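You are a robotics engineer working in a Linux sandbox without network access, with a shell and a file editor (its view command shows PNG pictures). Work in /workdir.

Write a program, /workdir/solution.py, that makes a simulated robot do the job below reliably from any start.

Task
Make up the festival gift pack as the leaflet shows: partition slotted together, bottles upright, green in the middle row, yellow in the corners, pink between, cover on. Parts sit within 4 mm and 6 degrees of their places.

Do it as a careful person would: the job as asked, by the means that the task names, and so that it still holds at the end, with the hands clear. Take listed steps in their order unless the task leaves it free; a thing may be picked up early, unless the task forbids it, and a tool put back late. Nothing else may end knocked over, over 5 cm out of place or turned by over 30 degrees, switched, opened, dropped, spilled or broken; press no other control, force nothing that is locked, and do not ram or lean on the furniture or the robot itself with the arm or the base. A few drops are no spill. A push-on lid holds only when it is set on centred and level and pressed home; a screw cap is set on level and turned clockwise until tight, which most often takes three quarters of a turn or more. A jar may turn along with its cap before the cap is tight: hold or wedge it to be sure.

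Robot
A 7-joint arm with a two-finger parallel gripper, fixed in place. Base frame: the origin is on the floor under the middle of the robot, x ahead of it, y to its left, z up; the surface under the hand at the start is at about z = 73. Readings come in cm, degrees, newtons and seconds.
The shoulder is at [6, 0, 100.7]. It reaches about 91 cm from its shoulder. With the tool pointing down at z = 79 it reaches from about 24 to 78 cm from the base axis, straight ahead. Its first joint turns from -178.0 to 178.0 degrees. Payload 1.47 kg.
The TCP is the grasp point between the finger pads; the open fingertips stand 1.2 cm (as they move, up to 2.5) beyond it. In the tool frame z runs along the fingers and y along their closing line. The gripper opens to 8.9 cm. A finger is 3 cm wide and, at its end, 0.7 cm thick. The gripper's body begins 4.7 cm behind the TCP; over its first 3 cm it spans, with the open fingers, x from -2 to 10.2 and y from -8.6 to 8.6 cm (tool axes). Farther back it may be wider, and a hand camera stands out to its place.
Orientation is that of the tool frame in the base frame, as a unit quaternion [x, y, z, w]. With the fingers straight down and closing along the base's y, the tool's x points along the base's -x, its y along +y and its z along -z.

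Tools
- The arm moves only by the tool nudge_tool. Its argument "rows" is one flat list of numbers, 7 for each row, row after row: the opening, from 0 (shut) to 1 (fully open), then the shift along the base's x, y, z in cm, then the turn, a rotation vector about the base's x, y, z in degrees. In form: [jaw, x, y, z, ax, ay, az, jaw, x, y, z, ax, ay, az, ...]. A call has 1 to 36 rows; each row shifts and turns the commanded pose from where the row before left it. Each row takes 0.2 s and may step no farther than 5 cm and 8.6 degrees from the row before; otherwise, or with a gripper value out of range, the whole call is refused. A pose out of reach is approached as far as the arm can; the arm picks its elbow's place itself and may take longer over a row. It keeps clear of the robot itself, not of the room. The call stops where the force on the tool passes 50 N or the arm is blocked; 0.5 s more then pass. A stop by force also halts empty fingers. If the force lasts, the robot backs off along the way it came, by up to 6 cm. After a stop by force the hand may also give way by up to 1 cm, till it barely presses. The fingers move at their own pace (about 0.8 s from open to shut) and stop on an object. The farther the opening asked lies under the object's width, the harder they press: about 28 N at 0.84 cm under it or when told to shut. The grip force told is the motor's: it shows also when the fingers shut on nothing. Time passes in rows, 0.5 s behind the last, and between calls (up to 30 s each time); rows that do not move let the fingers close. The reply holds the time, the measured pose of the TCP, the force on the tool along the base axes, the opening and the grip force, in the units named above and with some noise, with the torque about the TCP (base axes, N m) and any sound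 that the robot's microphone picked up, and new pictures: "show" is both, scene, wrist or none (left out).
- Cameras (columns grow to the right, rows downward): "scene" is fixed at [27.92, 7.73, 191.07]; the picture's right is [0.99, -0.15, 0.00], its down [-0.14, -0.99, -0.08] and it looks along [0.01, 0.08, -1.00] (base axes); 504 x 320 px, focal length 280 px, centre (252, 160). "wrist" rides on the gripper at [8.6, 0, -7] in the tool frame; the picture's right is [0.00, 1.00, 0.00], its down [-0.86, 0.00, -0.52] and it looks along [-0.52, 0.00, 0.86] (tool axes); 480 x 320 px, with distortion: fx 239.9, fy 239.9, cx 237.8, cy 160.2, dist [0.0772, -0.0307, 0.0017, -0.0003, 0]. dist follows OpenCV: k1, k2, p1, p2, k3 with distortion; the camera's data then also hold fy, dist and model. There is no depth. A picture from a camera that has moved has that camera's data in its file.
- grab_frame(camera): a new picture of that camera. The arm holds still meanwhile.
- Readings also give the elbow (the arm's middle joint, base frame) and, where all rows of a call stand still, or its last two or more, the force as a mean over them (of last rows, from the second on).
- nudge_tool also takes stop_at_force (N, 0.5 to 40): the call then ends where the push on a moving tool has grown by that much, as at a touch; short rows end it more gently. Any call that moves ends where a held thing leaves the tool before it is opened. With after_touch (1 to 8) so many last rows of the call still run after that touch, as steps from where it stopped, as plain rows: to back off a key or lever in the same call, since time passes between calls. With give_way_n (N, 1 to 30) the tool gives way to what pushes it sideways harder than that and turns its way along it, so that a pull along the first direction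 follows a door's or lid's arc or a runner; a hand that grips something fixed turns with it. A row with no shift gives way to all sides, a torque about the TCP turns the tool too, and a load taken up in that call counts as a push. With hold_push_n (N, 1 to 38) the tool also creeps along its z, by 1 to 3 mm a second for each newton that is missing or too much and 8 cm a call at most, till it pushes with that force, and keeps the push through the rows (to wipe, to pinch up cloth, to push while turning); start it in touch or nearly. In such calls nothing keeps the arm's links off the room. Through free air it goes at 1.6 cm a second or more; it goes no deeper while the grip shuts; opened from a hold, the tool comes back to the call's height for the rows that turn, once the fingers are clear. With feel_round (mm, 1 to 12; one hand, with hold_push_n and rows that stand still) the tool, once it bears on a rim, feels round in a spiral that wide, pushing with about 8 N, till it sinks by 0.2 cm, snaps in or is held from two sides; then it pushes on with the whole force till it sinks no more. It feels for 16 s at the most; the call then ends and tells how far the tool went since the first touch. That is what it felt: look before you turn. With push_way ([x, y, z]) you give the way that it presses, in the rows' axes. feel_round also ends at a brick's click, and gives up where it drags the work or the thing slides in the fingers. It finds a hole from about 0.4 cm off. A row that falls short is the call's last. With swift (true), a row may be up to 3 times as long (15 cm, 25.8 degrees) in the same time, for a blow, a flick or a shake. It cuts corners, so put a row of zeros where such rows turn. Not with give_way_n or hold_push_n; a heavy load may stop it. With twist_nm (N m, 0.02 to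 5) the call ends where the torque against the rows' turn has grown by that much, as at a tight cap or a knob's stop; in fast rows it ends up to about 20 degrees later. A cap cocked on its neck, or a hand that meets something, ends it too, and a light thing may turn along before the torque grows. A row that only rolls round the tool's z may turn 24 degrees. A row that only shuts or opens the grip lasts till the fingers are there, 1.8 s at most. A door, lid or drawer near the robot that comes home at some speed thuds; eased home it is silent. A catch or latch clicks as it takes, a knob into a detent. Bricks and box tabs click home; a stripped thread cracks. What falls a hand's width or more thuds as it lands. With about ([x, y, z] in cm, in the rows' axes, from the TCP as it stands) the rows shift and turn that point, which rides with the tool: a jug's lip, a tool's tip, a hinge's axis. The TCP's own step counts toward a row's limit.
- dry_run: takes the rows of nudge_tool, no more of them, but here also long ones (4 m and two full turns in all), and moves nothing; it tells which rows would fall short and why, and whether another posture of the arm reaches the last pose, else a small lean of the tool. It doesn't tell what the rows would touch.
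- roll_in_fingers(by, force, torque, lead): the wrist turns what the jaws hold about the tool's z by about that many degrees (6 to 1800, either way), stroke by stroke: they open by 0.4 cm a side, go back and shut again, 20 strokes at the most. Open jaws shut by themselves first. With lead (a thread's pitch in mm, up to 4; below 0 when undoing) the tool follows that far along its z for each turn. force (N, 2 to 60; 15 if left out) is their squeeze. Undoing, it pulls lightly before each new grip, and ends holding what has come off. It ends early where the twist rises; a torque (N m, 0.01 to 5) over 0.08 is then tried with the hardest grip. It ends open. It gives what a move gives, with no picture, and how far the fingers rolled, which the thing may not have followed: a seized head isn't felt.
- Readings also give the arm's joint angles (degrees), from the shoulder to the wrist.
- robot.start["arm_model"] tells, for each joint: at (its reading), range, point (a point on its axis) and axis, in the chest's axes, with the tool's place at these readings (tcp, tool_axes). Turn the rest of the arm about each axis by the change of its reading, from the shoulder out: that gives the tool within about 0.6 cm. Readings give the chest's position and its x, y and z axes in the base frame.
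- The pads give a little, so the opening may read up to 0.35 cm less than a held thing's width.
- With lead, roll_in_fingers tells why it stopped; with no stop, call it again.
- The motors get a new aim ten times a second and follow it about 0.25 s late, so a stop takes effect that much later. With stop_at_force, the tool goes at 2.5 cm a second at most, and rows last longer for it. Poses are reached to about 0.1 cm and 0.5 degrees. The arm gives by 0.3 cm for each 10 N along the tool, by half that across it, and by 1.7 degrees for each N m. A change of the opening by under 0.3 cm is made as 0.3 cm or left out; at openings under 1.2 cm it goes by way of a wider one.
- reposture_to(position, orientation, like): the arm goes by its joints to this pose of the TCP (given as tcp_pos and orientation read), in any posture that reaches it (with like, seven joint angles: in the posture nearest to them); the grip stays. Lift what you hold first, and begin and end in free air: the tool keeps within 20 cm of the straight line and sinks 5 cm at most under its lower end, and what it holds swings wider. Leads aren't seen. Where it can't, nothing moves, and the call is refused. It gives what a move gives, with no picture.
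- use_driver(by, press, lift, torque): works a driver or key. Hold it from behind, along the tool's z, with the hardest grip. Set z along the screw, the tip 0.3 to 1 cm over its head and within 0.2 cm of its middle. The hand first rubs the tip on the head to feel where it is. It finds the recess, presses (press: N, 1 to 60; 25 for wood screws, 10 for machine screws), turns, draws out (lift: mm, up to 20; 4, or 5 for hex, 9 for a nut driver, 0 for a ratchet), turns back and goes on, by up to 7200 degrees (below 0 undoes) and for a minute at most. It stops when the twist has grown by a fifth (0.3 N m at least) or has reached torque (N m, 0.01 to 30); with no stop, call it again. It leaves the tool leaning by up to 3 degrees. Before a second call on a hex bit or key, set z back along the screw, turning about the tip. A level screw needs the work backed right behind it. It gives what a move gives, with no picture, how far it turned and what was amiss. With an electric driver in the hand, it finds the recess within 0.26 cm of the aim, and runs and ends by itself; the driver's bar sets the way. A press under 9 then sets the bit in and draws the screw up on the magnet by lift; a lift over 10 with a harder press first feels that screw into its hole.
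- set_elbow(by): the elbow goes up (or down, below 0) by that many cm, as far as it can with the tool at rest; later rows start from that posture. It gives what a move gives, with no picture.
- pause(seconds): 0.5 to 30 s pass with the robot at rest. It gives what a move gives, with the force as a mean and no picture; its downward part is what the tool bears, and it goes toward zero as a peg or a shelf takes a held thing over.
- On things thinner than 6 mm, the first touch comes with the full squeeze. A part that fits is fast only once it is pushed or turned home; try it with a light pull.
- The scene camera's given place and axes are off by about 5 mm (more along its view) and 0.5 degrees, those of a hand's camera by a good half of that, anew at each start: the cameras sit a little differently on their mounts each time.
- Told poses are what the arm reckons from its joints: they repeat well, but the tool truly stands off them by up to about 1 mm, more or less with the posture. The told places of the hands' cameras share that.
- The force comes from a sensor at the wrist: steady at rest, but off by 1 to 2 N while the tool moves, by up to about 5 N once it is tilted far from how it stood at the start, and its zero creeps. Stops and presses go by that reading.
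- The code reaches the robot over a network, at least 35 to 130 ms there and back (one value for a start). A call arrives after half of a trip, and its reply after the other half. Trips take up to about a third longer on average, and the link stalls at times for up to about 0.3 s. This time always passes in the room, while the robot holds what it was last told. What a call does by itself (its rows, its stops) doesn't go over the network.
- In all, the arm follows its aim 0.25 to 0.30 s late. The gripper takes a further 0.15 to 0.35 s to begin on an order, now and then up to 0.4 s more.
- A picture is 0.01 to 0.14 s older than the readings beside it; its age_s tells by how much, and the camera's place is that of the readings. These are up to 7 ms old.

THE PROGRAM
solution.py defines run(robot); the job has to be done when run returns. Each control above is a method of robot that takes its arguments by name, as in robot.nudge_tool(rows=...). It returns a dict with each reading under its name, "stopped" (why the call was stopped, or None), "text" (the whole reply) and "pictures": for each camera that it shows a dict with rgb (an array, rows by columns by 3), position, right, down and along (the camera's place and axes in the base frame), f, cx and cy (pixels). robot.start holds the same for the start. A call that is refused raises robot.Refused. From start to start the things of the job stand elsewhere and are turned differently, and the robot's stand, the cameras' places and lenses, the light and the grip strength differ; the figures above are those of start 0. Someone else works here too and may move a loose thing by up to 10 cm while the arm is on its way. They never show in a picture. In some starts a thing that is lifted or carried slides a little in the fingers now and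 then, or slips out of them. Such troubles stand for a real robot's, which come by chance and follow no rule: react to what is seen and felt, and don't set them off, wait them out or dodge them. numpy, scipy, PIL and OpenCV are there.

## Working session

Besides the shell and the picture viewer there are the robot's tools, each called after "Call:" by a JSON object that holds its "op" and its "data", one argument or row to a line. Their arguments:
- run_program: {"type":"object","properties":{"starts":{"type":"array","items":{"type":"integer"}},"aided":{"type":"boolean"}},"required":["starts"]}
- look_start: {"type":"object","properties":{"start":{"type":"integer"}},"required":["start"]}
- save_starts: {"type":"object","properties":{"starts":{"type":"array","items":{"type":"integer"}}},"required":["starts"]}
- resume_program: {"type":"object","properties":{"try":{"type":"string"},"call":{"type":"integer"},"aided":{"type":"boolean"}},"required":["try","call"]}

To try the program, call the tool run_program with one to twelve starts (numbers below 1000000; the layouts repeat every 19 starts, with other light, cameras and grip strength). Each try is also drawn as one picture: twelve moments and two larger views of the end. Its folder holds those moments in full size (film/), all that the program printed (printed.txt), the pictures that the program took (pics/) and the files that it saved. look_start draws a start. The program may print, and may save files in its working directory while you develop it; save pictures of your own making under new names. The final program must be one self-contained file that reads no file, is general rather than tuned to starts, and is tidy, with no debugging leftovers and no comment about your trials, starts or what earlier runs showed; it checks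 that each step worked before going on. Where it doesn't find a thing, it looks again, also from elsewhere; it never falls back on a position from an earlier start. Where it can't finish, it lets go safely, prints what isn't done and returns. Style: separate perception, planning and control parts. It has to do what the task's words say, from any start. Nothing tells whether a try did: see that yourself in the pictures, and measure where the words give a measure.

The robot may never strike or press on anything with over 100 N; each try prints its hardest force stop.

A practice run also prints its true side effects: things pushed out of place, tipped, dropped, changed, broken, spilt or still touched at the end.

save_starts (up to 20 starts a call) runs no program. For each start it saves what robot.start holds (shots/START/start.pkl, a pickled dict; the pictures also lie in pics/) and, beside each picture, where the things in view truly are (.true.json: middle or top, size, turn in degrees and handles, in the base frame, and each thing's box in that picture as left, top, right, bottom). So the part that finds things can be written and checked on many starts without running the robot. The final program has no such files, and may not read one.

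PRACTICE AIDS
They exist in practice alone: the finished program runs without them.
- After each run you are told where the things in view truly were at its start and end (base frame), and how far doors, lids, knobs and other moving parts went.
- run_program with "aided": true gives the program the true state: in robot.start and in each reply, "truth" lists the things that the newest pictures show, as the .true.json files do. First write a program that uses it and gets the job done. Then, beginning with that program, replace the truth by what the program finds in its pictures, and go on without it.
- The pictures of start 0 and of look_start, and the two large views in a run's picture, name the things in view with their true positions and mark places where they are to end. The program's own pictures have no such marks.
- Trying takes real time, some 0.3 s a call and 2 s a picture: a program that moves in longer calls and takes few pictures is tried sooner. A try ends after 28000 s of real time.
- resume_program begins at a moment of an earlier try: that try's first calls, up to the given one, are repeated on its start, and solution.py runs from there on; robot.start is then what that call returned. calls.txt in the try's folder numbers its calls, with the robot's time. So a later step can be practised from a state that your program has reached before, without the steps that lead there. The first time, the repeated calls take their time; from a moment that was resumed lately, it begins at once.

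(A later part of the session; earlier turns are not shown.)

```bash
cd /workdir && ls && wc -l src/*.py && cat build.sh && cat src/a_head.py
```

```text
L.py
build.sh
cl.py
crop.py
dbg.py
e1.py
e2.py
e3.py
e4.py
e5.py
ed.py
endcheck.py
final.py
g1.py
g2.py
g3.py
lg.py
mont.py
moved.py
moves.py
per.py
pics
proto.py
rep.py
runs
sheet.py
shots
show.py
solution.py
src
src_v1
src_v2
src_v3pre
start0
t0.py
t1.py
t2.py
t20.py
t21.py
t22.py
t23.py
t24.py
t25.py
t26.py
t27.py
t28.py
t29.py
t3.py
t30.py
t31.py
t32.py
t33.py
t34.py
t4.py
t40.py
t41.py
t42.py
t5.py
t50.py
t51.py
t52.py
t53.py
t54.py
t55.py
t56.py
t57.py
t58.py
t6.py
t7.py
t8.py
t9.py
v
x0.npy
x1.npy
xlib.py
  163 src/a_head.py
  545 src/b_see.py
  167 src/b_stray.py
  347 src/c_plan.py
  660 src/d_ctl.py
    9 src/x_exp.py
   34 src/y_drop.py
   38 src/z_dev.py
 1963 total
#!/bin/bash
# dev build: solution.py with logging.  "./build.sh final": the clean program.  "./build.sh drop SEED [extra.py]": drops parts on purpose
cd /workdir; cat src/a_head.py src/b_see.py src/b_stray.py src/c_plan.py src/d_ctl.py > /tmp/all.py
grep -v '^ *note(' /tmp/all.py > final.py
(cat /tmp/all.py; printf '\n\ndef note(*words):\n    pass\n') > per.py
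if [ "$1" = final ]; then cp final.py solution.py
elif [ "$1" = drop ]; then (cat /tmp/all.py src/y_drop.py $3; echo "SEED = $2"; cat src/z_dev.py) > solution.py
else cat /tmp/all.py src/z_dev.py > solution.py; fi
python -c "import solution, final, per"
"""Makes up the festival gift pack: partition, twelve bottles, cover.

Lengths are in cm, angles in degrees, forces in N. A pose is a 4 x 4 matrix in
the base frame. A part's own frame sits in the middle of its top face, with x
along its length and z up.
"""
import contextlib
import functools
import itertools
import math
from dataclasses import dataclass, replace

import cv2
import numpy as np
from scipy.ndimage import gaussian_filter1d, map_coordinates
from scipy.optimize import least_squares
from scipy.spatial.transform import Rotation

# =============================================================================
# The parts and the hand
# =============================================================================
TABLE_Z = 73.0                  # first guess; the base gives the true height
BOARD = 0.8                     # thickness of the boards that the parts wait on
COMB = 1.5                      # height of the rack's teeth

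BASE_HEIGHT = 6.0               # the base's frame is level with its gold lip
BASE_DEPTH = 5.2
LIP_HALF = (10.45, 7.8)
LIP_SECTION = np.array([[0, 0], [0, -1.0], [0.3, 0], [0.6, -0.45], [0.6, -1.0]])
LEDGE_DEPTH = 1.0               # the cover stands on the ledge round the lip
PITCH = 5.3                     # from cell to cell

STRIP_HEIGHT = 6.0
STRIP_THICKNESS = 0.3
STRIP_SPACING = 2.3             # in the rack
STRIP_TOPS = {                  # the stretches of each strip's upper edge
    'long': [(-10.25, -5.8), (-4.8, -0.5), (0.5, 4.8), (5.8, 10.25)],
    'short': [(-7.55, 7.55)],
}
STRIP_LENGTH = {'long': 20.7, 'short': 15.4}
STRIP_HOLDS = {                 # where along a strip the fingers fit into the pack with it
    'long': (0, 4.5, -4.5, 9.3, -9.3),
    'short': (0, 5.2, -5.2),
}
STRIP_SLOTS = {                 # their middles, along the strip and up from its centre
    'long': [(-PITCH, 1.5), (0, 1.5), (PITCH, 1.5)],
    'short': [(-PITCH / 2, -1.5), (PITCH / 2, -1.5)],
}

BOTTLE_COUNT = 12
BOTTLE_HEIGHT = 12.4
CAP_RADIUS = 1.41               # at the rim of its top
CAP_ROUNDING = 0.1              # how far that rim lies under the top
BOTTLE_PROFILE = ([0, 1.8, 2.2, 5.0, BOTTLE_HEIGHT], [1.5, 1.5, 1.3, 2.25, 2.25])
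COLOURS = ('green', 'pink', 'yellow')

COVER_HEIGHT = 9.0
COVER_HALF = (11.45, 8.8)
RIBBON_HALF_WIDTH = 1.1
KNOB_RADIUS = 1.85

FULL_GAP = 8.88
FINGER_HALF_WIDTH = 1.5
FINGER_PROFILE = ([0, 0.85, 0.9, 4.3, 7.1],             # distances from its tip,
                  [0.75, 0.75, 1.42, 1.42, 4.4],        # its thickness there
                  [FINGER_HALF_WIDTH] * 2 + [1.0] * 3)  # and half its width
FINGERTIP = 2.45                # how far nearly shut fingers reach beyond the TCP


# =============================================================================
# Geometry
# =============================================================================
def frame(position=(0, 0, 0), yaw=0.0, turn=None):
    """The pose at a position, turned by yaw about z or by a Rotation."""
    pose = np.eye(4)
    if turn is None:
        turn = Rotation.from_euler('z', yaw, degrees=True)
    pose[:3, :3] = turn.as_matrix()
    pose[:3, 3] = position
    return pose


def small_move(six):
    """The pose for a shift and a rotation vector."""
    return frame(six[:3], turn=Rotation.from_rotvec(six[3:], degrees=True))


def small_moves(sixes):
    """The poses for an array of shifts and rotation vectors."""
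    poses = np.tile(np.eye(4), (len(sixes), 1, 1))
    poses[:, :3, :3] = Rotation.from_rotvec(sixes[:, 3:], degrees=True).as_matrix()
    poses[:, :3, 3] = sixes[:, :3]
    return poses


def rolled(angle, height=0.0):
    """The turn about a line along x, at a height over the origin."""
    return frame((0, 0, height)) @ small_move((0, 0, 0, angle, 0, 0)) @ frame((0, 0, -height))


def shifted(pose, shift):
    """The pose moved along the base's axes."""
    return frame(shift) @ pose


def raised(pose, height):
    return shifted(pose, (0, 0, height))


def inverse(pose):
    return np.linalg.inv(pose)


def transform(pose, points):
    return np.asarray(points, float) @ pose[:3, :3].T + pose[:3, 3]


def rotation_of(pose):
    return Rotation.from_matrix(pose[:3, :3])


def yaw_of(pose):
    """The yaw, taken from the y axis so that a lean about y doesn't change it."""
    return math.degrees(math.atan2(-pose[0, 1], pose[1, 1]))


def yaw_along(pose):
    """The yaw, taken from the x axis so that a roll about x doesn't change it."""
    return math.degrees(math.atan2(pose[1, 0], pose[0, 0]))


def tilt_of(pose):
    return math.degrees(math.acos(min(1.0, abs(pose[2, 2]))))


def roll_of(pose):
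    """How far a pose is turned about its own x axis."""
    return math.degrees(math.atan2(pose[2, 1], pose[2, 2]))


def wrap(angle, period=360.0):
    return (angle + period / 2) % period - period / 2


def normalised(vectors):
    return vectors / (np.linalg.norm(vectors, axis=-1, keepdims=True) + 1e-9)


def unit(angle):
    """The level unit vector at an angle from x."""
    return np.array([math.cos(math.radians(angle)), math.sin(math.radians(angle)), 0.0])


def nearest_way_round(pose, yaw):
    """The pose of a part whose two ends are alike, named so that its yaw is nearest to the one given."""
    return pose @ frame(yaw=180 * round(wrap(yaw - yaw_of(pose)) / 180))


def apart(a, b):
    """The level distance between two poses."""
    return float(np.linalg.norm(a[:2, 3] - b[:2, 3]))
```

```bash
cd /workdir && cat src/c_plan.py
```

```text
# =============================================================================
# Planning: where the parts go
# =============================================================================
CARRY_HEIGHT = 15.0             # of a carried part's underside, over the table


@dataclass
class Handling:
    """What the hand has to know of a kind of part."""
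    height: float
    width: float                # between the shut fingers
    opening: float              # to take it and to let it go, clear of its neighbours
    lift: float                 # how far it has to rise straight up from where it waits
    entry: float                # how far over its seat it can first touch the pack
    slide: float                # how far it may have slid down in the fingers unseen


STRIP = Handling(STRIP_HEIGHT, STRIP_THICKNESS, opening=0.95, lift=7.5, entry=6.0, slide=1.5)
FLAT_STRIP = Handling(STRIP_THICKNESS, STRIP_HEIGHT, opening=6.9, lift=8.0, entry=1.5, slide=1.5)
BOTTLE = Handling(BOTTLE_HEIGHT, 2.9, opening=3.8, lift=14.2, entry=6.0, slide=1.5)
COVER = Handling(COVER_HEIGHT, 3.55, opening=6.0, lift=5.0, entry=8.2, slide=0.35)


@dataclass(eq=False)
class Place:
    """Where a part ends up, in the base's frame."""
    kind: str                   # 'long' or 'short' for a strip, a bottle's colour, or 'cover'
    pose: np.ndarray

    @property
    def handling(self):
        return STRIP if self.kind in STRIP_TOPS else BOTTLE if self.kind in COLOURS else COVER

    @property
    def name(self):
        return self.kind + (' strip' if self.handling is STRIP else ' bottle' if self.handling is BOTTLE else '')

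    @property
    def drop(self):
        """From the carrying height down to the seat."""
        return CARRY_HEIGHT + self.handling.height - BASE_HEIGHT - self.pose[2, 3]


def leaflet():
    """The places in the order in which they are filled."""
    def strips(kind, spots, yaw):
        return [Place(kind, frame((x * PITCH, y * PITCH, STRIP_HEIGHT - BASE_DEPTH), yaw)) for x, y in spots]

    def bottles(colour, columns, rows):
        return [Place(colour, frame((x * PITCH, y * PITCH, BOTTLE_HEIGHT - BASE_DEPTH))) for y in rows for x in columns]

    return (strips('long', [(0, 0.5), (0, -0.5)], 0)
            + strips('short', [(0, 0), (1, 0), (-1, 0)], 90)
            + bottles('green', (-0.5, 0.5, -1.5, 1.5), (0,))
            + bottles('pink', (-0.5, 0.5), (1, -1))
            + bottles('yellow', (-1.5, 1.5), (1, -1))
            + [Place('cover', frame((0, 0, COVER_HEIGHT - LEDGE_DEPTH)))])


# =============================================================================
# Planning: poses and paths of the hand
# =============================================================================
TRAVEL_HEIGHT = 25.0            # of the empty hand, over the table
MARGIN = 0.15                   # between the hand and what it passes
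UPRIGHT_CAMERA = 29.0           # the lean at which the camera looks straight down


def hand(position, heading, lean=0.0, roll=0.0):
    """A pose of the tool with the fingers down.

    The camera looks along the heading; a lean swings the fingertips toward the camera's side, a roll sideways.
    """
    turn = Rotation.from_euler('ZXY', [heading, roll, lean], degrees=True) * Rotation.from_quat([0, 1, 0, 0])
    return frame(position, turn=turn)


def at_least(pose, z):
    return raised(pose, max(0.0, z - pose[2, 3]))


def eased(count):
    """Shares of a way, in at least count steps, that begin and end slowly."""
    t = np.linspace(0, 1, max(1, math.ceil(count)) + 1)[1:]
    return t * t * (3 - 2 * t)


def between(start, goal, shares):
    turn = (rotation_of(goal) * rotation_of(start).inv()).as_rotvec()
    return [frame(start[:3, 3] + share * (goal[:3, 3] - start[:3, 3]),
                  turn=Rotation.from_rotvec(share * turn) * rotation_of(start)) for share in shares]


def separation(start, goal):
    """The distance and the angle between two poses."""
    return (np.linalg.norm(goal[:3, 3] - start[:3, 3]),
            math.degrees((rotation_of(goal) * rotation_of(start).inv()).magnitude()))


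def straight(start, goal, pace):
    """An eased straight path; pace is the mean length of a step."""
    length, turn = separation(start, goal)
    return between(start, goal, eased(max(length / pace, turn / 5.0)))


def steady(start, goal, pace):
    """A straight path in even steps."""
    length, turn = separation(start, goal)
    count = max(1, math.ceil(max(length / pace, turn / 8.5)))
    return between(start, goal, np.arange(1, count + 1) / count)


@functools.lru_cache
def hand_points(opening):
    """Points all over the fingers and the front of the gripper's body, in the tool's frame."""
    knots, thicknesses, widths = FINGER_PROFILE
    backs = np.union1d(knots, np.arange(4.3, 7.1, 0.3))
    fingers = [(x * width, side * (opening / 2 + share * thickness), FINGERTIP - back)
               for back, thickness, width in zip(backs, np.interp(backs, knots, thicknesses), np.interp(backs, knots, widths))
               for x in (-1, 0, 1) for side in (1, -1) for share in np.linspace(0, 1, 5)]
    body = itertools.product((-2, 2, 6, 10.2), np.linspace(-1, 1, 7) * min(8.6, opening / 2 + 5.2), (-4.7, -7.7))
    return np.array(fingers + list(body))


class Obstacles:
    """Things that stand in the hand's way, each given by the pose and the half sizes of its top."""

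    def __init__(self, blocks):
        self.inverses = inverse(np.array([pose for pose, _ in blocks]))
        self.halves = np.array([half for _, half in blocks])

    def room(self, pose, opening):
        """How far the hand keeps from them all, up to MARGIN."""
        poses = self.inverses @ pose
        points = poses[:, :3, :3] @ hand_points(opening).T + poses[:, :3, 3:]
        return min(MARGIN, np.maximum((np.abs(points[:, :2]) - self.halves[..., None]).max(1), points[:, 2]).min())


@dataclass
class Grip:
    """How the hand takes a part from above."""
    turn: float                 # the hand's heading in the part's frame
    lean: float
    depth: float                # of the middle of the fingertips, under the part's top
    opening: float
    along: float = 0.0          # from the part's middle
    lead_in: tuple = ()         # moves, in the part's frame, that give the poses by which the open fingers come in

    def pose(self, part):
        return part @ hand((self.along, 0, -self.depth), self.turn, self.lean) @ frame((0, 0, -FINGERTIP))

    def way_in(self, part):
        return [self.pose(part @ move) for move in self.lead_in] + [self.pose(part)]

    def hover(self, part, height):
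        """The pose from which the fingers set out."""
        return self.pose(part @ (*self.lead_in, frame())[0] @ frame((0, 0, height)))


class Planner:
    """Chooses poses and paths that suit the arm."""

    def __init__(self, start, camera):
        model = start['arm_model']
        chest = np.array(start['chest position'], float)
        self.camera = camera
        self.angles = np.array(model['at'], float)
        self.axes = np.array(model['axis'], float)
        self.points = np.array(model['point'], float) + chest
        self.tool = frame(np.array(model['tcp']) + chest, turn=Rotation.from_matrix(np.transpose(model['tool_axes'])))
        self.shoulder, elbow, wrist = self.points[[1, 3, 5]]
        self.arm_length = np.linalg.norm(elbow - self.shoulder) + np.linalg.norm(wrist - elbow)
        x, y, z = transform(inverse(self.tool), wrist)
        self.wrist_back, self.wrist_side = -z, math.hypot(x, y)

    # ---- the arm's reach -----------------------------------------------------
    def bearing(self, position):
        return math.degrees(math.atan2(position[1] - self.shoulder[1], position[0] - self.shoulder[0]))

    def radius(self, position):
        return math.hypot(*(position[:2] - self.shoulder[:2]))

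    def around(self, bearing, radius, z):
        return np.array([*self.shoulder[:2], z]) + radius * unit(bearing)

    def homeward(self, position):
        """The heading at which the camera looks back at the robot and the last joint is centred."""
        return self.bearing(position) + 180

    def twist(self, pose):
        return wrap(yaw_of(pose) - self.homeward(pose[:3, 3]))

    def spare_reach(self, pose):
        """How far the arm is from being stretched out."""
        flange = transform(pose, (0, 0, -self.wrist_back)) - self.shoulder
        along = flange @ pose[:3, 2]
        across = math.sqrt(flange @ flange - along ** 2)
        return self.arm_length - math.hypot(along, across - self.wrist_side)

    def strain(self, poses):
        """How badly a set of poses suits the arm; 0 is best."""
        return max(10 * max(0.0, 4.0 - self.spare_reach(p)) + 0.03 * abs(self.twist(p))
                   + max(0.0, abs(self.twist(p)) - 120) for p in poses)

    def within_reach(self, pose):
        """The pose, drawn toward the robot as far as the arm needs."""
        while self.spare_reach(pose) < 1.5 and self.radius(pose[:3, 3]) > 35:
            pose = shifted(pose, -unit(self.bearing(pose[:3, 3])))
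        return pose

    def forward(self, angles):
        pose = self.tool
        for point, axis, change in list(zip(self.points, self.axes, angles - self.angles))[::-1]:
            pose = frame(point, turn=Rotation.from_rotvec(axis * change, degrees=True)) @ frame(-point) @ pose
        return pose

    def posture(self, pose):
        """Joint angles for a pose, with the elbow up."""
        def errors(angles):
            miss = inverse(pose) @ self.forward(angles)
            return np.r_[miss[:3, 3], 20 * rotation_of(miss).as_rotvec(), 0.05 * angles[2]]
        guess = [self.bearing(pose[:3, 3]), 10, 0, 100, 0, 70, -self.twist(pose)]
        return least_squares(errors, guess, ftol=1e-3, max_nfev=15).x

    def swing(self, start, goal, pace):
        """An eased path round the robot's axis that keeps the last joint within its range."""
        def parts(pose):
            position = pose[:3, 3]
            lean = (rotation_of(pose) * rotation_of(hand((0, 0, 0), yaw_of(pose))).inv()).as_rotvec(degrees=True)
            lean = Rotation.from_euler('z', -yaw_of(pose), degrees=True).apply(lean)
            return np.r_[self.bearing(position), self.radius(position), position[2], self.twist(pose), lean]

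        def pose_at(values):
            position = self.around(*values[:3])
            lean = frame(turn=Rotation.from_rotvec(values[4:], degrees=True))
            return frame(position, self.homeward(position) + values[3]) @ lean @ hand((0, 0, 0), 0)

        first, change = parts(start), parts(goal) - parts(start)
        length = np.linalg.norm([math.radians(change[0]) * max(first[1], first[1] + change[1]), *change[1:3]])
        turn = np.linalg.norm([change[0] + change[3], *change[4:]])
        return [pose_at(first + change * share) for share in eased(max(length / pace, turn / 5.0))]

    # ---- where to look from --------------------------------------------------
    def station(self, point, distance, heading=None, lean=UPRIGHT_CAMERA, roll=0.0):
        """The tool's pose that puts a point in the middle of the picture, as nearly as the arm can."""
        pose = hand((0, 0, 0), self.homeward(point) if heading is None else heading, lean, roll)
        return self.within_reach(shifted(pose, point - transform(pose @ self.camera.mount, (0, 0, distance))))

    def stations_round(self, point, distance, heading=None):
        """Stations for a search: straight over a point, then farther off and on all sides."""
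        turned = frame(point, self.bearing(point))
        return [self.station(transform(turned, (outward, aside, 0)), distance + farther, heading)
                for outward, aside, farther in ((0, 0, 0), (0, 7, 2), (0, -7, 2), (-9, 0, 8),
                                                (0, 15, 12), (9, 0, 12), (0, -15, 12))]

    def stations_aslant(self, point, heading=None):
        """Stations that show a point from above and aslant from four sides."""
        return [self.station(point, 30, heading, lean, roll)
                for lean, roll in ((UPRIGHT_CAMERA, 0), (22, 27), (0, 0), (22, -27), (52, 0))]

    def stations_over_base(self, over, base):
        """Stations from which the base shows past a part that is carried at the pose over."""
        eye = (over @ self.camera.mount)[:3, 3]
        heading = frame(yaw=yaw_of(over))
        shift = base[:3, 3] - transform(heading, (11 * (1 - tilt_of(over) / 35), 0, 0)) - eye
        shift[2] = max(0.0, base[2, 3] + 28 - eye[2])
        return [over] + [self.within_reach(shifted(over, shift + transform(heading, offset)))
                         for offset in ((0, 0, 0), (-6, 0, 8), (-3, 9, 8), (-3, -9, 8))]

    # ---- how to take a part and put it down ----------------------------------
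    def way_round(self, place, base, held):
        """The turn about the upright with which a held part goes into its place most easily, and the strain."""
        over = raised(base @ place.pose, place.drop)
        turns = [self.homeward(over[:3, 3]) - yaw_of(over @ inverse(held))] if place.handling is BOTTLE else [0, 180]
        return min((self.strain([over @ frame(yaw=turn) @ inverse(held)]), turn) for turn in turns)[::-1]

    def effort(self, grip, part, place, base):
        pose = grip.pose(part)
        return (0.15 * abs(grip.lean) + self.strain([pose, raised(pose, place.handling.lift)])
                + self.way_round(place, base, inverse(pose) @ part)[1])

    def easiest(self, grips, part, place, base):
        return min(grips, key=lambda grip: self.effort(grip, part, place, base))

    def strip_grip(self, part, place, base, obstacles):
        """The grip for a strip and the strip's pose in it, or None if the fingers have no room.

        Where they must, the open fingers come in askew and only part way, tip the strip up and push it aside.
        """
        options = []
        for roll in {np.clip(roll_of(part), -limit, limit) for limit in (0, 15, 30, 45)}:
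            tipped = part @ rolled(roll - roll_of(part), -STRIP_HEIGHT)
            plain = self.easiest([Grip(turn, lean, 1.7, STRIP.opening) for turn in (0, 180) for lean in range(-24, 25, 8)],
                                 tipped, place, base)
            cost = 0.2 * self.effort(plain, tipped, place, base) + 0.1 * abs(roll - roll_of(part))
            for choice in itertools.product(STRIP_HOLDS[place.kind], (1.7, 1.15, 0.85), (0.65, 1.15, 1.7), range(-21, 22, 7),
                                            (0, 0.1, -0.1, 0.25, -0.25, 0.4, -0.4, 0.55, -0.55)):
                along, depth, straddle, askew, aside = choice
                if straddle <= depth and abs(roll + askew - roll_of(part)) < 55:
                    options.append((cost + 0.8 * abs(along) - depth - 0.5 * straddle + 0.1 * abs(askew) + 3 * abs(aside),
                                    tipped, plain, choice))
        best, most_room = None, -0.05
        for _, tipped, plain, (along, depth, straddle, askew, aside) in sorted(options, key=lambda option: option[0]):
            angle = roll_of(tipped) + askew - roll_of(part)
            slant = straddle * math.tan(math.radians(angle))
            goal, shallow = tipped @ frame((0, aside, 0)), frame((0, 0, depth - straddle))
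            entry = part @ rolled(angle) @ frame((0, np.clip(aside / 2, -0.2, 0.2) - slant / 2, 0)) @ shallow
            grip = replace(plain, depth=depth, opening=STRIP.opening + abs(slant), along=along,
                           lead_in=(inverse(goal) @ entry, shallow))
            room = min(obstacles.room(grip.pose(pose), grip.opening) for pose in (entry, goal))
            if room > most_room + 0.02:
                best, most_room = (goal, grip), room
            if room >= MARGIN:
                break
        return best

    def edge_grip(self, face, rest, obstacles):
        """The grip across a lying strip's width by which it can also be laid down at the pose rest, or None."""
        grips = [Grip(turn, lean, 0.0, FLAT_STRIP.opening, along)
                 for turn in (0, 180) for lean in range(-24, 25, 8) for along in range(-6, 7, 2)]
        return min((grip for grip in grips if obstacles.room(grip.hover(face, -0.3), grip.opening) > 0), default=None,
                   key=lambda grip: (0.5 * abs(grip.lean) + abs(grip.along)
                                     + self.strain([grip.pose(face), raised(grip.pose(rest), 8)])))

    def rest_on_cover(self, cover):
        """Where a strip can lie on the cover, with its upper edge jutting out toward the robot."""
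        facing = nearest_way_round(cover, self.bearing(cover[:3, 3]) + 90)
        return facing @ frame((0, COVER_HALF[1] + 2.2, STRIP_THICKNESS / 2)) @ rolled(-90)

    def bottle_grip(self, part, place, base):
        turn = self.homeward(part[:3, 3]) - yaw_of(part)
        return self.easiest([Grip(turn, lean, 1.9, BOTTLE.opening) for lean in range(0, 31, 6)], part, place, base)

    def cover_grip(self, part, place, base):
        """The fingers meet two of the knob's ten lobes and stay just off the top."""
        return self.easiest([Grip(turn, lean, -0.45 - FINGER_HALF_WIDTH * math.sin(math.radians(lean)), COVER.opening)
                             for turn in range(0, 360, 36) for lean in range(0, 37, 6)], part, place, base)

    def way_out(self, grip, part, place, base):
        """The corners of the way from a grip up to the carrying height; the wide cover also comes in, past the leaflet."""
        start = grip.pose(part)
        lifted = raised(start, place.handling.lift)
        clear = self.within_reach(at_least(lifted, start[2, 3] + (base @ place.pose)[2, 3] + place.drop - part[2, 3]))
        position = clear[:3, 3]
        inward = max(0.0, self.radius(position) - self.radius(base[:3, 3]) - 4) if place.handling is COVER else 0.0
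        return [start, lifted, clear, shifted(clear, -inward * unit(self.bearing(position)))]
```

```bash
cd /workdir && sed -n 1,330p src/d_ctl.py
```

```text
# =============================================================================
# Control: the arm
# =============================================================================
class Mishap(Exception):
    """A step went wrong in a way that another attempt may mend."""


class OutOfReach(Mishap):
    """The arm fell short of its aim."""


class GiveUp(Exception):
    """The job can't be carried on."""


@dataclass
class Load:
    """The part in the fingers."""
    handling: Handling
    held: np.ndarray            # its pose in the tool's frame
    way: list                   # the tool's poses by which it came from where it waited


class Arm:
    """Moves the tool along paths and keeps the latest readings."""

    def __init__(self, robot, camera, planner):
        self.robot, self.camera, self.planner = robot, camera, planner
        self.reply = robot.start
        self.aim = self.pose    # the pose that the arm was last told to hold
        self.opening = self.gap
        self.load = None

    @property
    def pose(self):
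        return tool_pose(self.reply)

    @property
    def gap(self):
        return self.reply['finger_gap']

    @property
    def force(self):
        return np.array(self.reply.get('mean force', self.reply['wrist_force']), float)

    def follow(self, path, opening=None, rest=0, look=False, **options):
        """Runs through a path's poses, then stands for rest rows. Tells whether it touched nothing."""
        if opening is not None:
            self.opening = opening
        path = list(path) + [path[-1]] * rest
        while path:
            rows = self.next_rows(path)
            if look and not path:
                options['show'] = 'wrist'
            self.reply = self.robot.nudge_tool(rows=rows, **options)
            self.take_stock(settled=rest >= 2 and not path)
            if self.reply['stopped']:
                if 'stop_at_force' in options:
                    return False
                raise Mishap(f"the arm was stopped: {self.reply['stopped']}")
        return True

    def next_rows(self, path):
        """Takes as much off the front of a path as one call can run, and moves the aim there."""
        rows = []
        while path and len(rows) < 36:
            steps = steady(self.aim, path[0], 4.9)
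            turn = (rotation_of(steps[0]) * rotation_of(self.aim).inv()).as_rotvec(degrees=True)
            rows.append([min(1.0, self.opening / FULL_GAP), *(steps[0][:3, 3] - self.aim[:3, 3]), *turn])
            self.aim = steps[0]
            if len(steps) == 1:
                path.pop(0)
        return [float(value) for row in rows for value in row]

    def take_stock(self, settled):
        """Brings the aim into line with the readings, and notices if the load is gone."""
        length, turn = separation(self.aim, self.pose)
        if turn > (0.6 if settled else 2.0):
            self.aim = self.pose
        elif self.reply['stopped'] or length > (0.13 if settled else 0.8):
            note('resync', length) if not self.reply['stopped'] else None
            self.aim = frame(self.pose[:3, 3], turn=rotation_of(self.aim))
        if self.load and self.gap < self.load.handling.width / 2:
            self.load = None
            raise Mishap('the part slipped out of the fingers')
        if length > 1.5 and not self.reply['stopped']:
            raise OutOfReach('the arm fell short of its aim')

    def glide(self, goal, pace=2.5, **options):
        self.follow(straight(self.aim, goal, pace), **options)

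    def swing(self, goal, pace=2.8, **options):
        self.follow(self.planner.swing(self.aim, goal, pace), **options)

    def rise(self, z):
        """Goes up to a height: straight at first, then as the arm's reach allows."""
        if self.aim[2, 3] < z - 0.5:
            free = raised(self.aim, min(6.0, z - self.aim[2, 3]))
            self.follow(straight(self.aim, free, 1.5) + straight(free, self.planner.within_reach(at_least(free, z)), 2.5))

    def travel(self, goal):
        """Takes the empty hand through free air, and brings the elbow back up."""
        try:
            self.reply = self.robot.reposture_to(position=goal[:3, 3].tolist(),
                                                 orientation=rotation_of(goal).as_quat().tolist(),
                                                 like=self.planner.posture(goal).tolist())
        except self.robot.Refused:
            self.swing(goal)
        else:
            self.aim = goal
            self.take_stock(settled=False)

    def view_from(self, pose, opening=None):
        self.swing(pose, 2.2 if self.load else 2.8, opening=opening, rest=2, look=True)
        return self.view()

    def view(self):
        """What the wrist camera showed at the end of the last move."""
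        return View(self.camera, self.reply)

    def touches(self, goal, force, pace=0.4):
        """Creeps toward a goal. Tells whether it met something on the way."""
        return not self.follow(steady(self.aim, goal, pace), stop_at_force=force)

    def creep(self, goal):
        """Creeps to a goal, trying once more after a touch. Tells whether it got there, or very nearly."""
        return any(not self.touches(goal, 5.0) or separation(self.pose, goal)[0] < 0.7 for _ in range(2))

    def lower_into(self, seat, slide):
        """Lowers the load till it stands, at most slide over the seat, and presses it home. Tells whether it could."""
        tare, below = self.force, raised(seat, -0.5)
        for _ in range(8):
            top = at_least(below, self.aim[2, 3])
            near = raised(below, min(top[2, 3] - below[2, 3], 0.9))
            if self.follow([top] + steady(top, near, 0.35) + steady(near, below, 0.15), stop_at_force=3.5):
                return False
            note('down', self.pose[:3, 3] - seat[:3, 3])
            if self.pose[2, 3] - seat[2, 3] < slide:
                return self.press(raised(below, -0.2), tare)
            if not self.ease_past(tare):
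                return False
            below[:2, 3] = self.aim[:2, 3]
        return False

    def press(self, goal, tare):
        """Presses the load down lightly, and eases off again. Tells whether it was borne."""
        if self.touches(goal, 7.0, 0.15):
            return True
        borne = self.force[2] - tare[2] > 3.0
        self.follow([raised(self.aim, self.pose[2, 3] - self.aim[2, 3])])
        return borne

    def ease_past(self, tare):
        """Presses lightly on what the load has caught on and yields sideways. Tells whether it came free."""
        step = np.array([0, 0, -0.12])
        for _ in range(7):
            self.follow([shifted(self.aim, step)], rest=3)
            push = self.force - tare
            note('  press', self.pose[:3, 3], push, self.reply['torque'])
            if step[2] < 0 and push[2] < 0.7 and np.linalg.norm(push[:2]) < 1.0:
                return True
            step = np.r_[np.clip(0.06 * push[:2], -0.1, 0.1), -0.12 if push[2] < 2.8 else 0.0 if push[2] < 4.0 else 0.08]
        return False

    def let_go(self):
        opening, self.load = self.load.handling.opening, None
        try:
            self.follow([self.aim], opening, rest=3)
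        except Mishap:          # a stop halts the fingers too
            self.follow([self.aim], opening, rest=3)


# =============================================================================
# Control: looking for things
# =============================================================================
class Lookout:
    """Takes the camera about and keeps track of where things are."""

    def __init__(self, arm, places):
        self.arm, self.camera, self.planner = arm, arm.camera, arm.planner
        self.cells = [place for place in places if place.handling is BOTTLE]
        self.table = TABLE_Z
        self.base = self.rack = self.cover = None
        self.crate = []         # where caps were seen at first
        self.racked = []        # (kind, pose) of the strips that were last seen in the rack
        self.slotted = []       # the places that hold their strips
        self.waiting = []       # (colour, pose) of the bottles that aren't packed yet
        self.packed = {}        # for each cell that holds its bottle, the bottle's pose in the base's frame

    def point(self, position, height):
        return np.array([*position[:2], self.table + height])

    def fly_over(self, pose):
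        """Takes the empty hand over the top of everything till it is above a pose."""
        self.arm.rise(self.table + TRAVEL_HEIGHT)
        self.arm.travel(self.planner.within_reach(at_least(pose, self.table + TRAVEL_HEIGHT)))

    def go_to(self, pose, opening):
        self.fly_over(pose)
        self.arm.swing(pose, opening=opening, rest=2)

    def visit(self, stations, opening=None):
        """Takes the empty hand to each station, and yields the views."""
        self.fly_over(stations[0])
        for station in stations:
            try:
                yield self.arm.view_from(station, opening)
            except OutOfReach:
                yield self.arm.view_from(self.arm.aim)

    def survey(self):
        """Looks along the table till it has seen the base, the cover, the strips and the bottles."""
        self.arm.rise(self.table + 39)
        views, caps, racks = [], [], []
        for bearing in (40, 0, 80, -40, 20, 60, 120, -20, 100):
            station = self.planner.station(self.planner.around(bearing, 56, self.table), 54)
            view, = self.visit([station], FULL_GAP)
            views.append(view)
            self.camera.balance([seen.raw for seen in views])
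            if self.base is None and (found := find_base(view, self.table + BASE_HEIGHT)):
                self.base = found.pose
            if self.cover is None and (found := find_cover(view, self.table + BOARD + COVER_HEIGHT)):
                self.cover = found.pose
            if found := find_rack(view, self.table + BOARD + STRIP_HEIGHT):
                racks.append(found)
            caps += [f.pose[:3, 3] for _, f in find_caps([view], *view.footprint(self.table + BOARD + BOTTLE_HEIGHT))]
            if len(views) >= 3 and self.base is not None and self.cover is not None and racks and len(caps) >= 10:
                self.rack, self.crate = max(racks, key=lambda rack: rack[0])[1], caps
                return
        raise GiveUp('not all of the parts could be found')

    def calibrate(self):
        """Learns the camera's true seat and the table's height from the empty base."""
        for _ in range(3):
            centre, stations = self.base[:3, 3], []
            for twist, lean, distance, aside in ((0, 0, 33, 0), (80, 0, 33, 7), (80, 29, 29, -7), (0, 29, 27, 0),
                                                 (-80, 29, 29, 7), (-80, 0, 33, -7), (0, 15, 34, 9)):
                heading = self.planner.homeward(centre) + twist
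                stations.append(self.planner.station(centre + aside * unit(heading + 90), distance, heading, lean))
            found = calibrate(self.camera, list(self.visit(stations)), self.base)
            note('calibrated', self.camera.correction, found)
            if found.holds(0.85):
                self.base, self.table = found.pose, found.pose[2, 3] - BASE_HEIGHT
                return
            self.camera.correction = np.zeros(6)
            self.seek_base()
        raise GiveUp('the base could not be measured')

    # ---- the base ------------------------------------------------------------
    def fit_base(self, views, guess):
        """The base's fit near a guess, allowing for all that is known to hide it."""
        load = self.arm.load
        through_cover = load is not None and load.handling is COVER
        for view in views:
            view.bottles = [pose for _, pose in self.waiting]
            if through_cover:
                view.cover = view.tool @ load.held
            elif load and load.handling is BOTTLE:
                view.bottles.append(view.tool @ load.held)
        caps = self.packed.values()
        shape = CapShape([cap[:3, 3] for cap in caps]) if through_cover else BaseShape(caps)
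        found = fit(views, shape, guess, (0.5, 0.5, 0, 0, 0, 2))
        note('base', found)
        return found

    def update_base(self, views):
        """Measures the base where it was, or wherever else the last view shows it. Tells whether it could."""
        def sure(candidate):
            return candidate.holds(0.5, 30) and candidate.doubt[:2].max() < 0.04

        found = self.fit_base(views, self.base)
        if not sure(found) and (elsewhere := find_base(views[-1], self.base[2, 3], yaw_of(self.base), self.packed.values())):
            found = self.fit_base(views[-1:], raised(elsewhere.pose, self.base[2, 3] - elsewhere.pose[2, 3]))
        if sure(found):
            self.base = found.pose
        return sure(found)

    def seek_base(self):
        stations = self.planner.stations_round(self.base[:3, 3], 34)
        if not any(self.update_base([view]) for view in self.visit(stations, FULL_GAP)):
            raise GiveUp('the base could not be found again')

    def in_base(self, pose):
        return (np.abs(transform(inverse(self.base), pose[:3, 3])[:2]) < LIP_HALF).all()

    # ---- the parts that wait -------------------------------------------------
    def obstacles(self, strip, floor):
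        """What stands round a strip, and a floor at a height over the table."""
        strips = [(kind, pose) for kind, pose in self.racked if not shares_edge(strip, pose)]
        strips += [(place.kind, self.base @ place.pose) for place in self.slotted]
        walls = [(self.base @ frame(unit(90 * side) * (LIP_HALF[side % 2] + 0.35), 90 * side), (0.35, LIP_HALF[1 - side % 2] + 0.7))
                 for side in range(4)]
        return Obstacles([(frame(self.point(strip[:3, 3], floor)), (99, 99)), (self.cover, COVER_HALF)] + walls
                         + [(pose, (STRIP_LENGTH[kind] / 2, STRIP_THICKNESS / 2)) for kind, pose in strips]
                         + [(frame(cap), (3, 3)) for cap in self.crate if apart(frame(cap), strip) < 30])

    def standing_strips(self, kind):
        """Yields the poses of the strips of a kind in the rack, in the order in which they are best taken."""
        centre = self.point(self.rack[:3, 3], BOARD + STRIP_HEIGHT)
        heading = yaw_of(nearest_way_round(self.rack, self.planner.homeward(centre)))
        for k, view in enumerate(self.visit(self.planner.stations_round(centre, 24, heading), FULL_GAP)):
            half, turn = (6, 6) if k == 0 else (14, 30)
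            self.racked = [strip for strip in find_strips(view, frame(centre, heading), (half, half), turn)
                           if not self.in_base(strip[1])]
            note('strips', self.racked)
            for pose in sorted((pose for other, pose in self.racked if other == kind), key=lambda pose: -apart(pose, self.cover)):
                close = self.arm.view_from(self.planner.station(pose[:3, 3], 21, yaw_of(pose)))
                found = fit([close], StripShape(kind), pose, (0.5, 0.5, 0, 0, 0, 2), (0.3, 0.15))
                note('strip', found)
                if found.holds(0.4):
                    yield found.pose

    def seek_fallen_strip(self, kind, count):
        """The pose of a strip that has fallen; None if count of its kind stand in the rack, or if none is found."""
        rack, base = self.rack[:3, 3], self.base[:3, 3]
        known = None
        for spot in (rack, (rack + base) / 2, base):
            views = list(self.visit(self.planner.stations_aslant(self.point(spot, 4)), FULL_GAP))
            guesses = []
            if known is None:
                self.racked, askew = sort_rack(views, frame(self.point(rack, BOARD + STRIP_HEIGHT), yaw_of(self.rack)))
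                note('standing', count, ' '.join(k for k, _ in self.racked))
                if sum(other == kind for other, _ in self.racked) >= count:
                    return None
                known = [pose for _, pose in self.racked] + [self.base @ place.pose for place in self.slotted]
                guesses = [pose for other, pose in askew if other == kind]
            guesses = [pose for score, pose in find_fallen_strips(views, kind, self.table) if score > 0.3] + guesses
            note('fallen', guesses)
            for pose in [pose for pose in guesses if not any(shares_edge(pose, other) for other in known)][:3]:
                middle = transform(pose, (0, 0, -STRIP_HEIGHT / 2))
```

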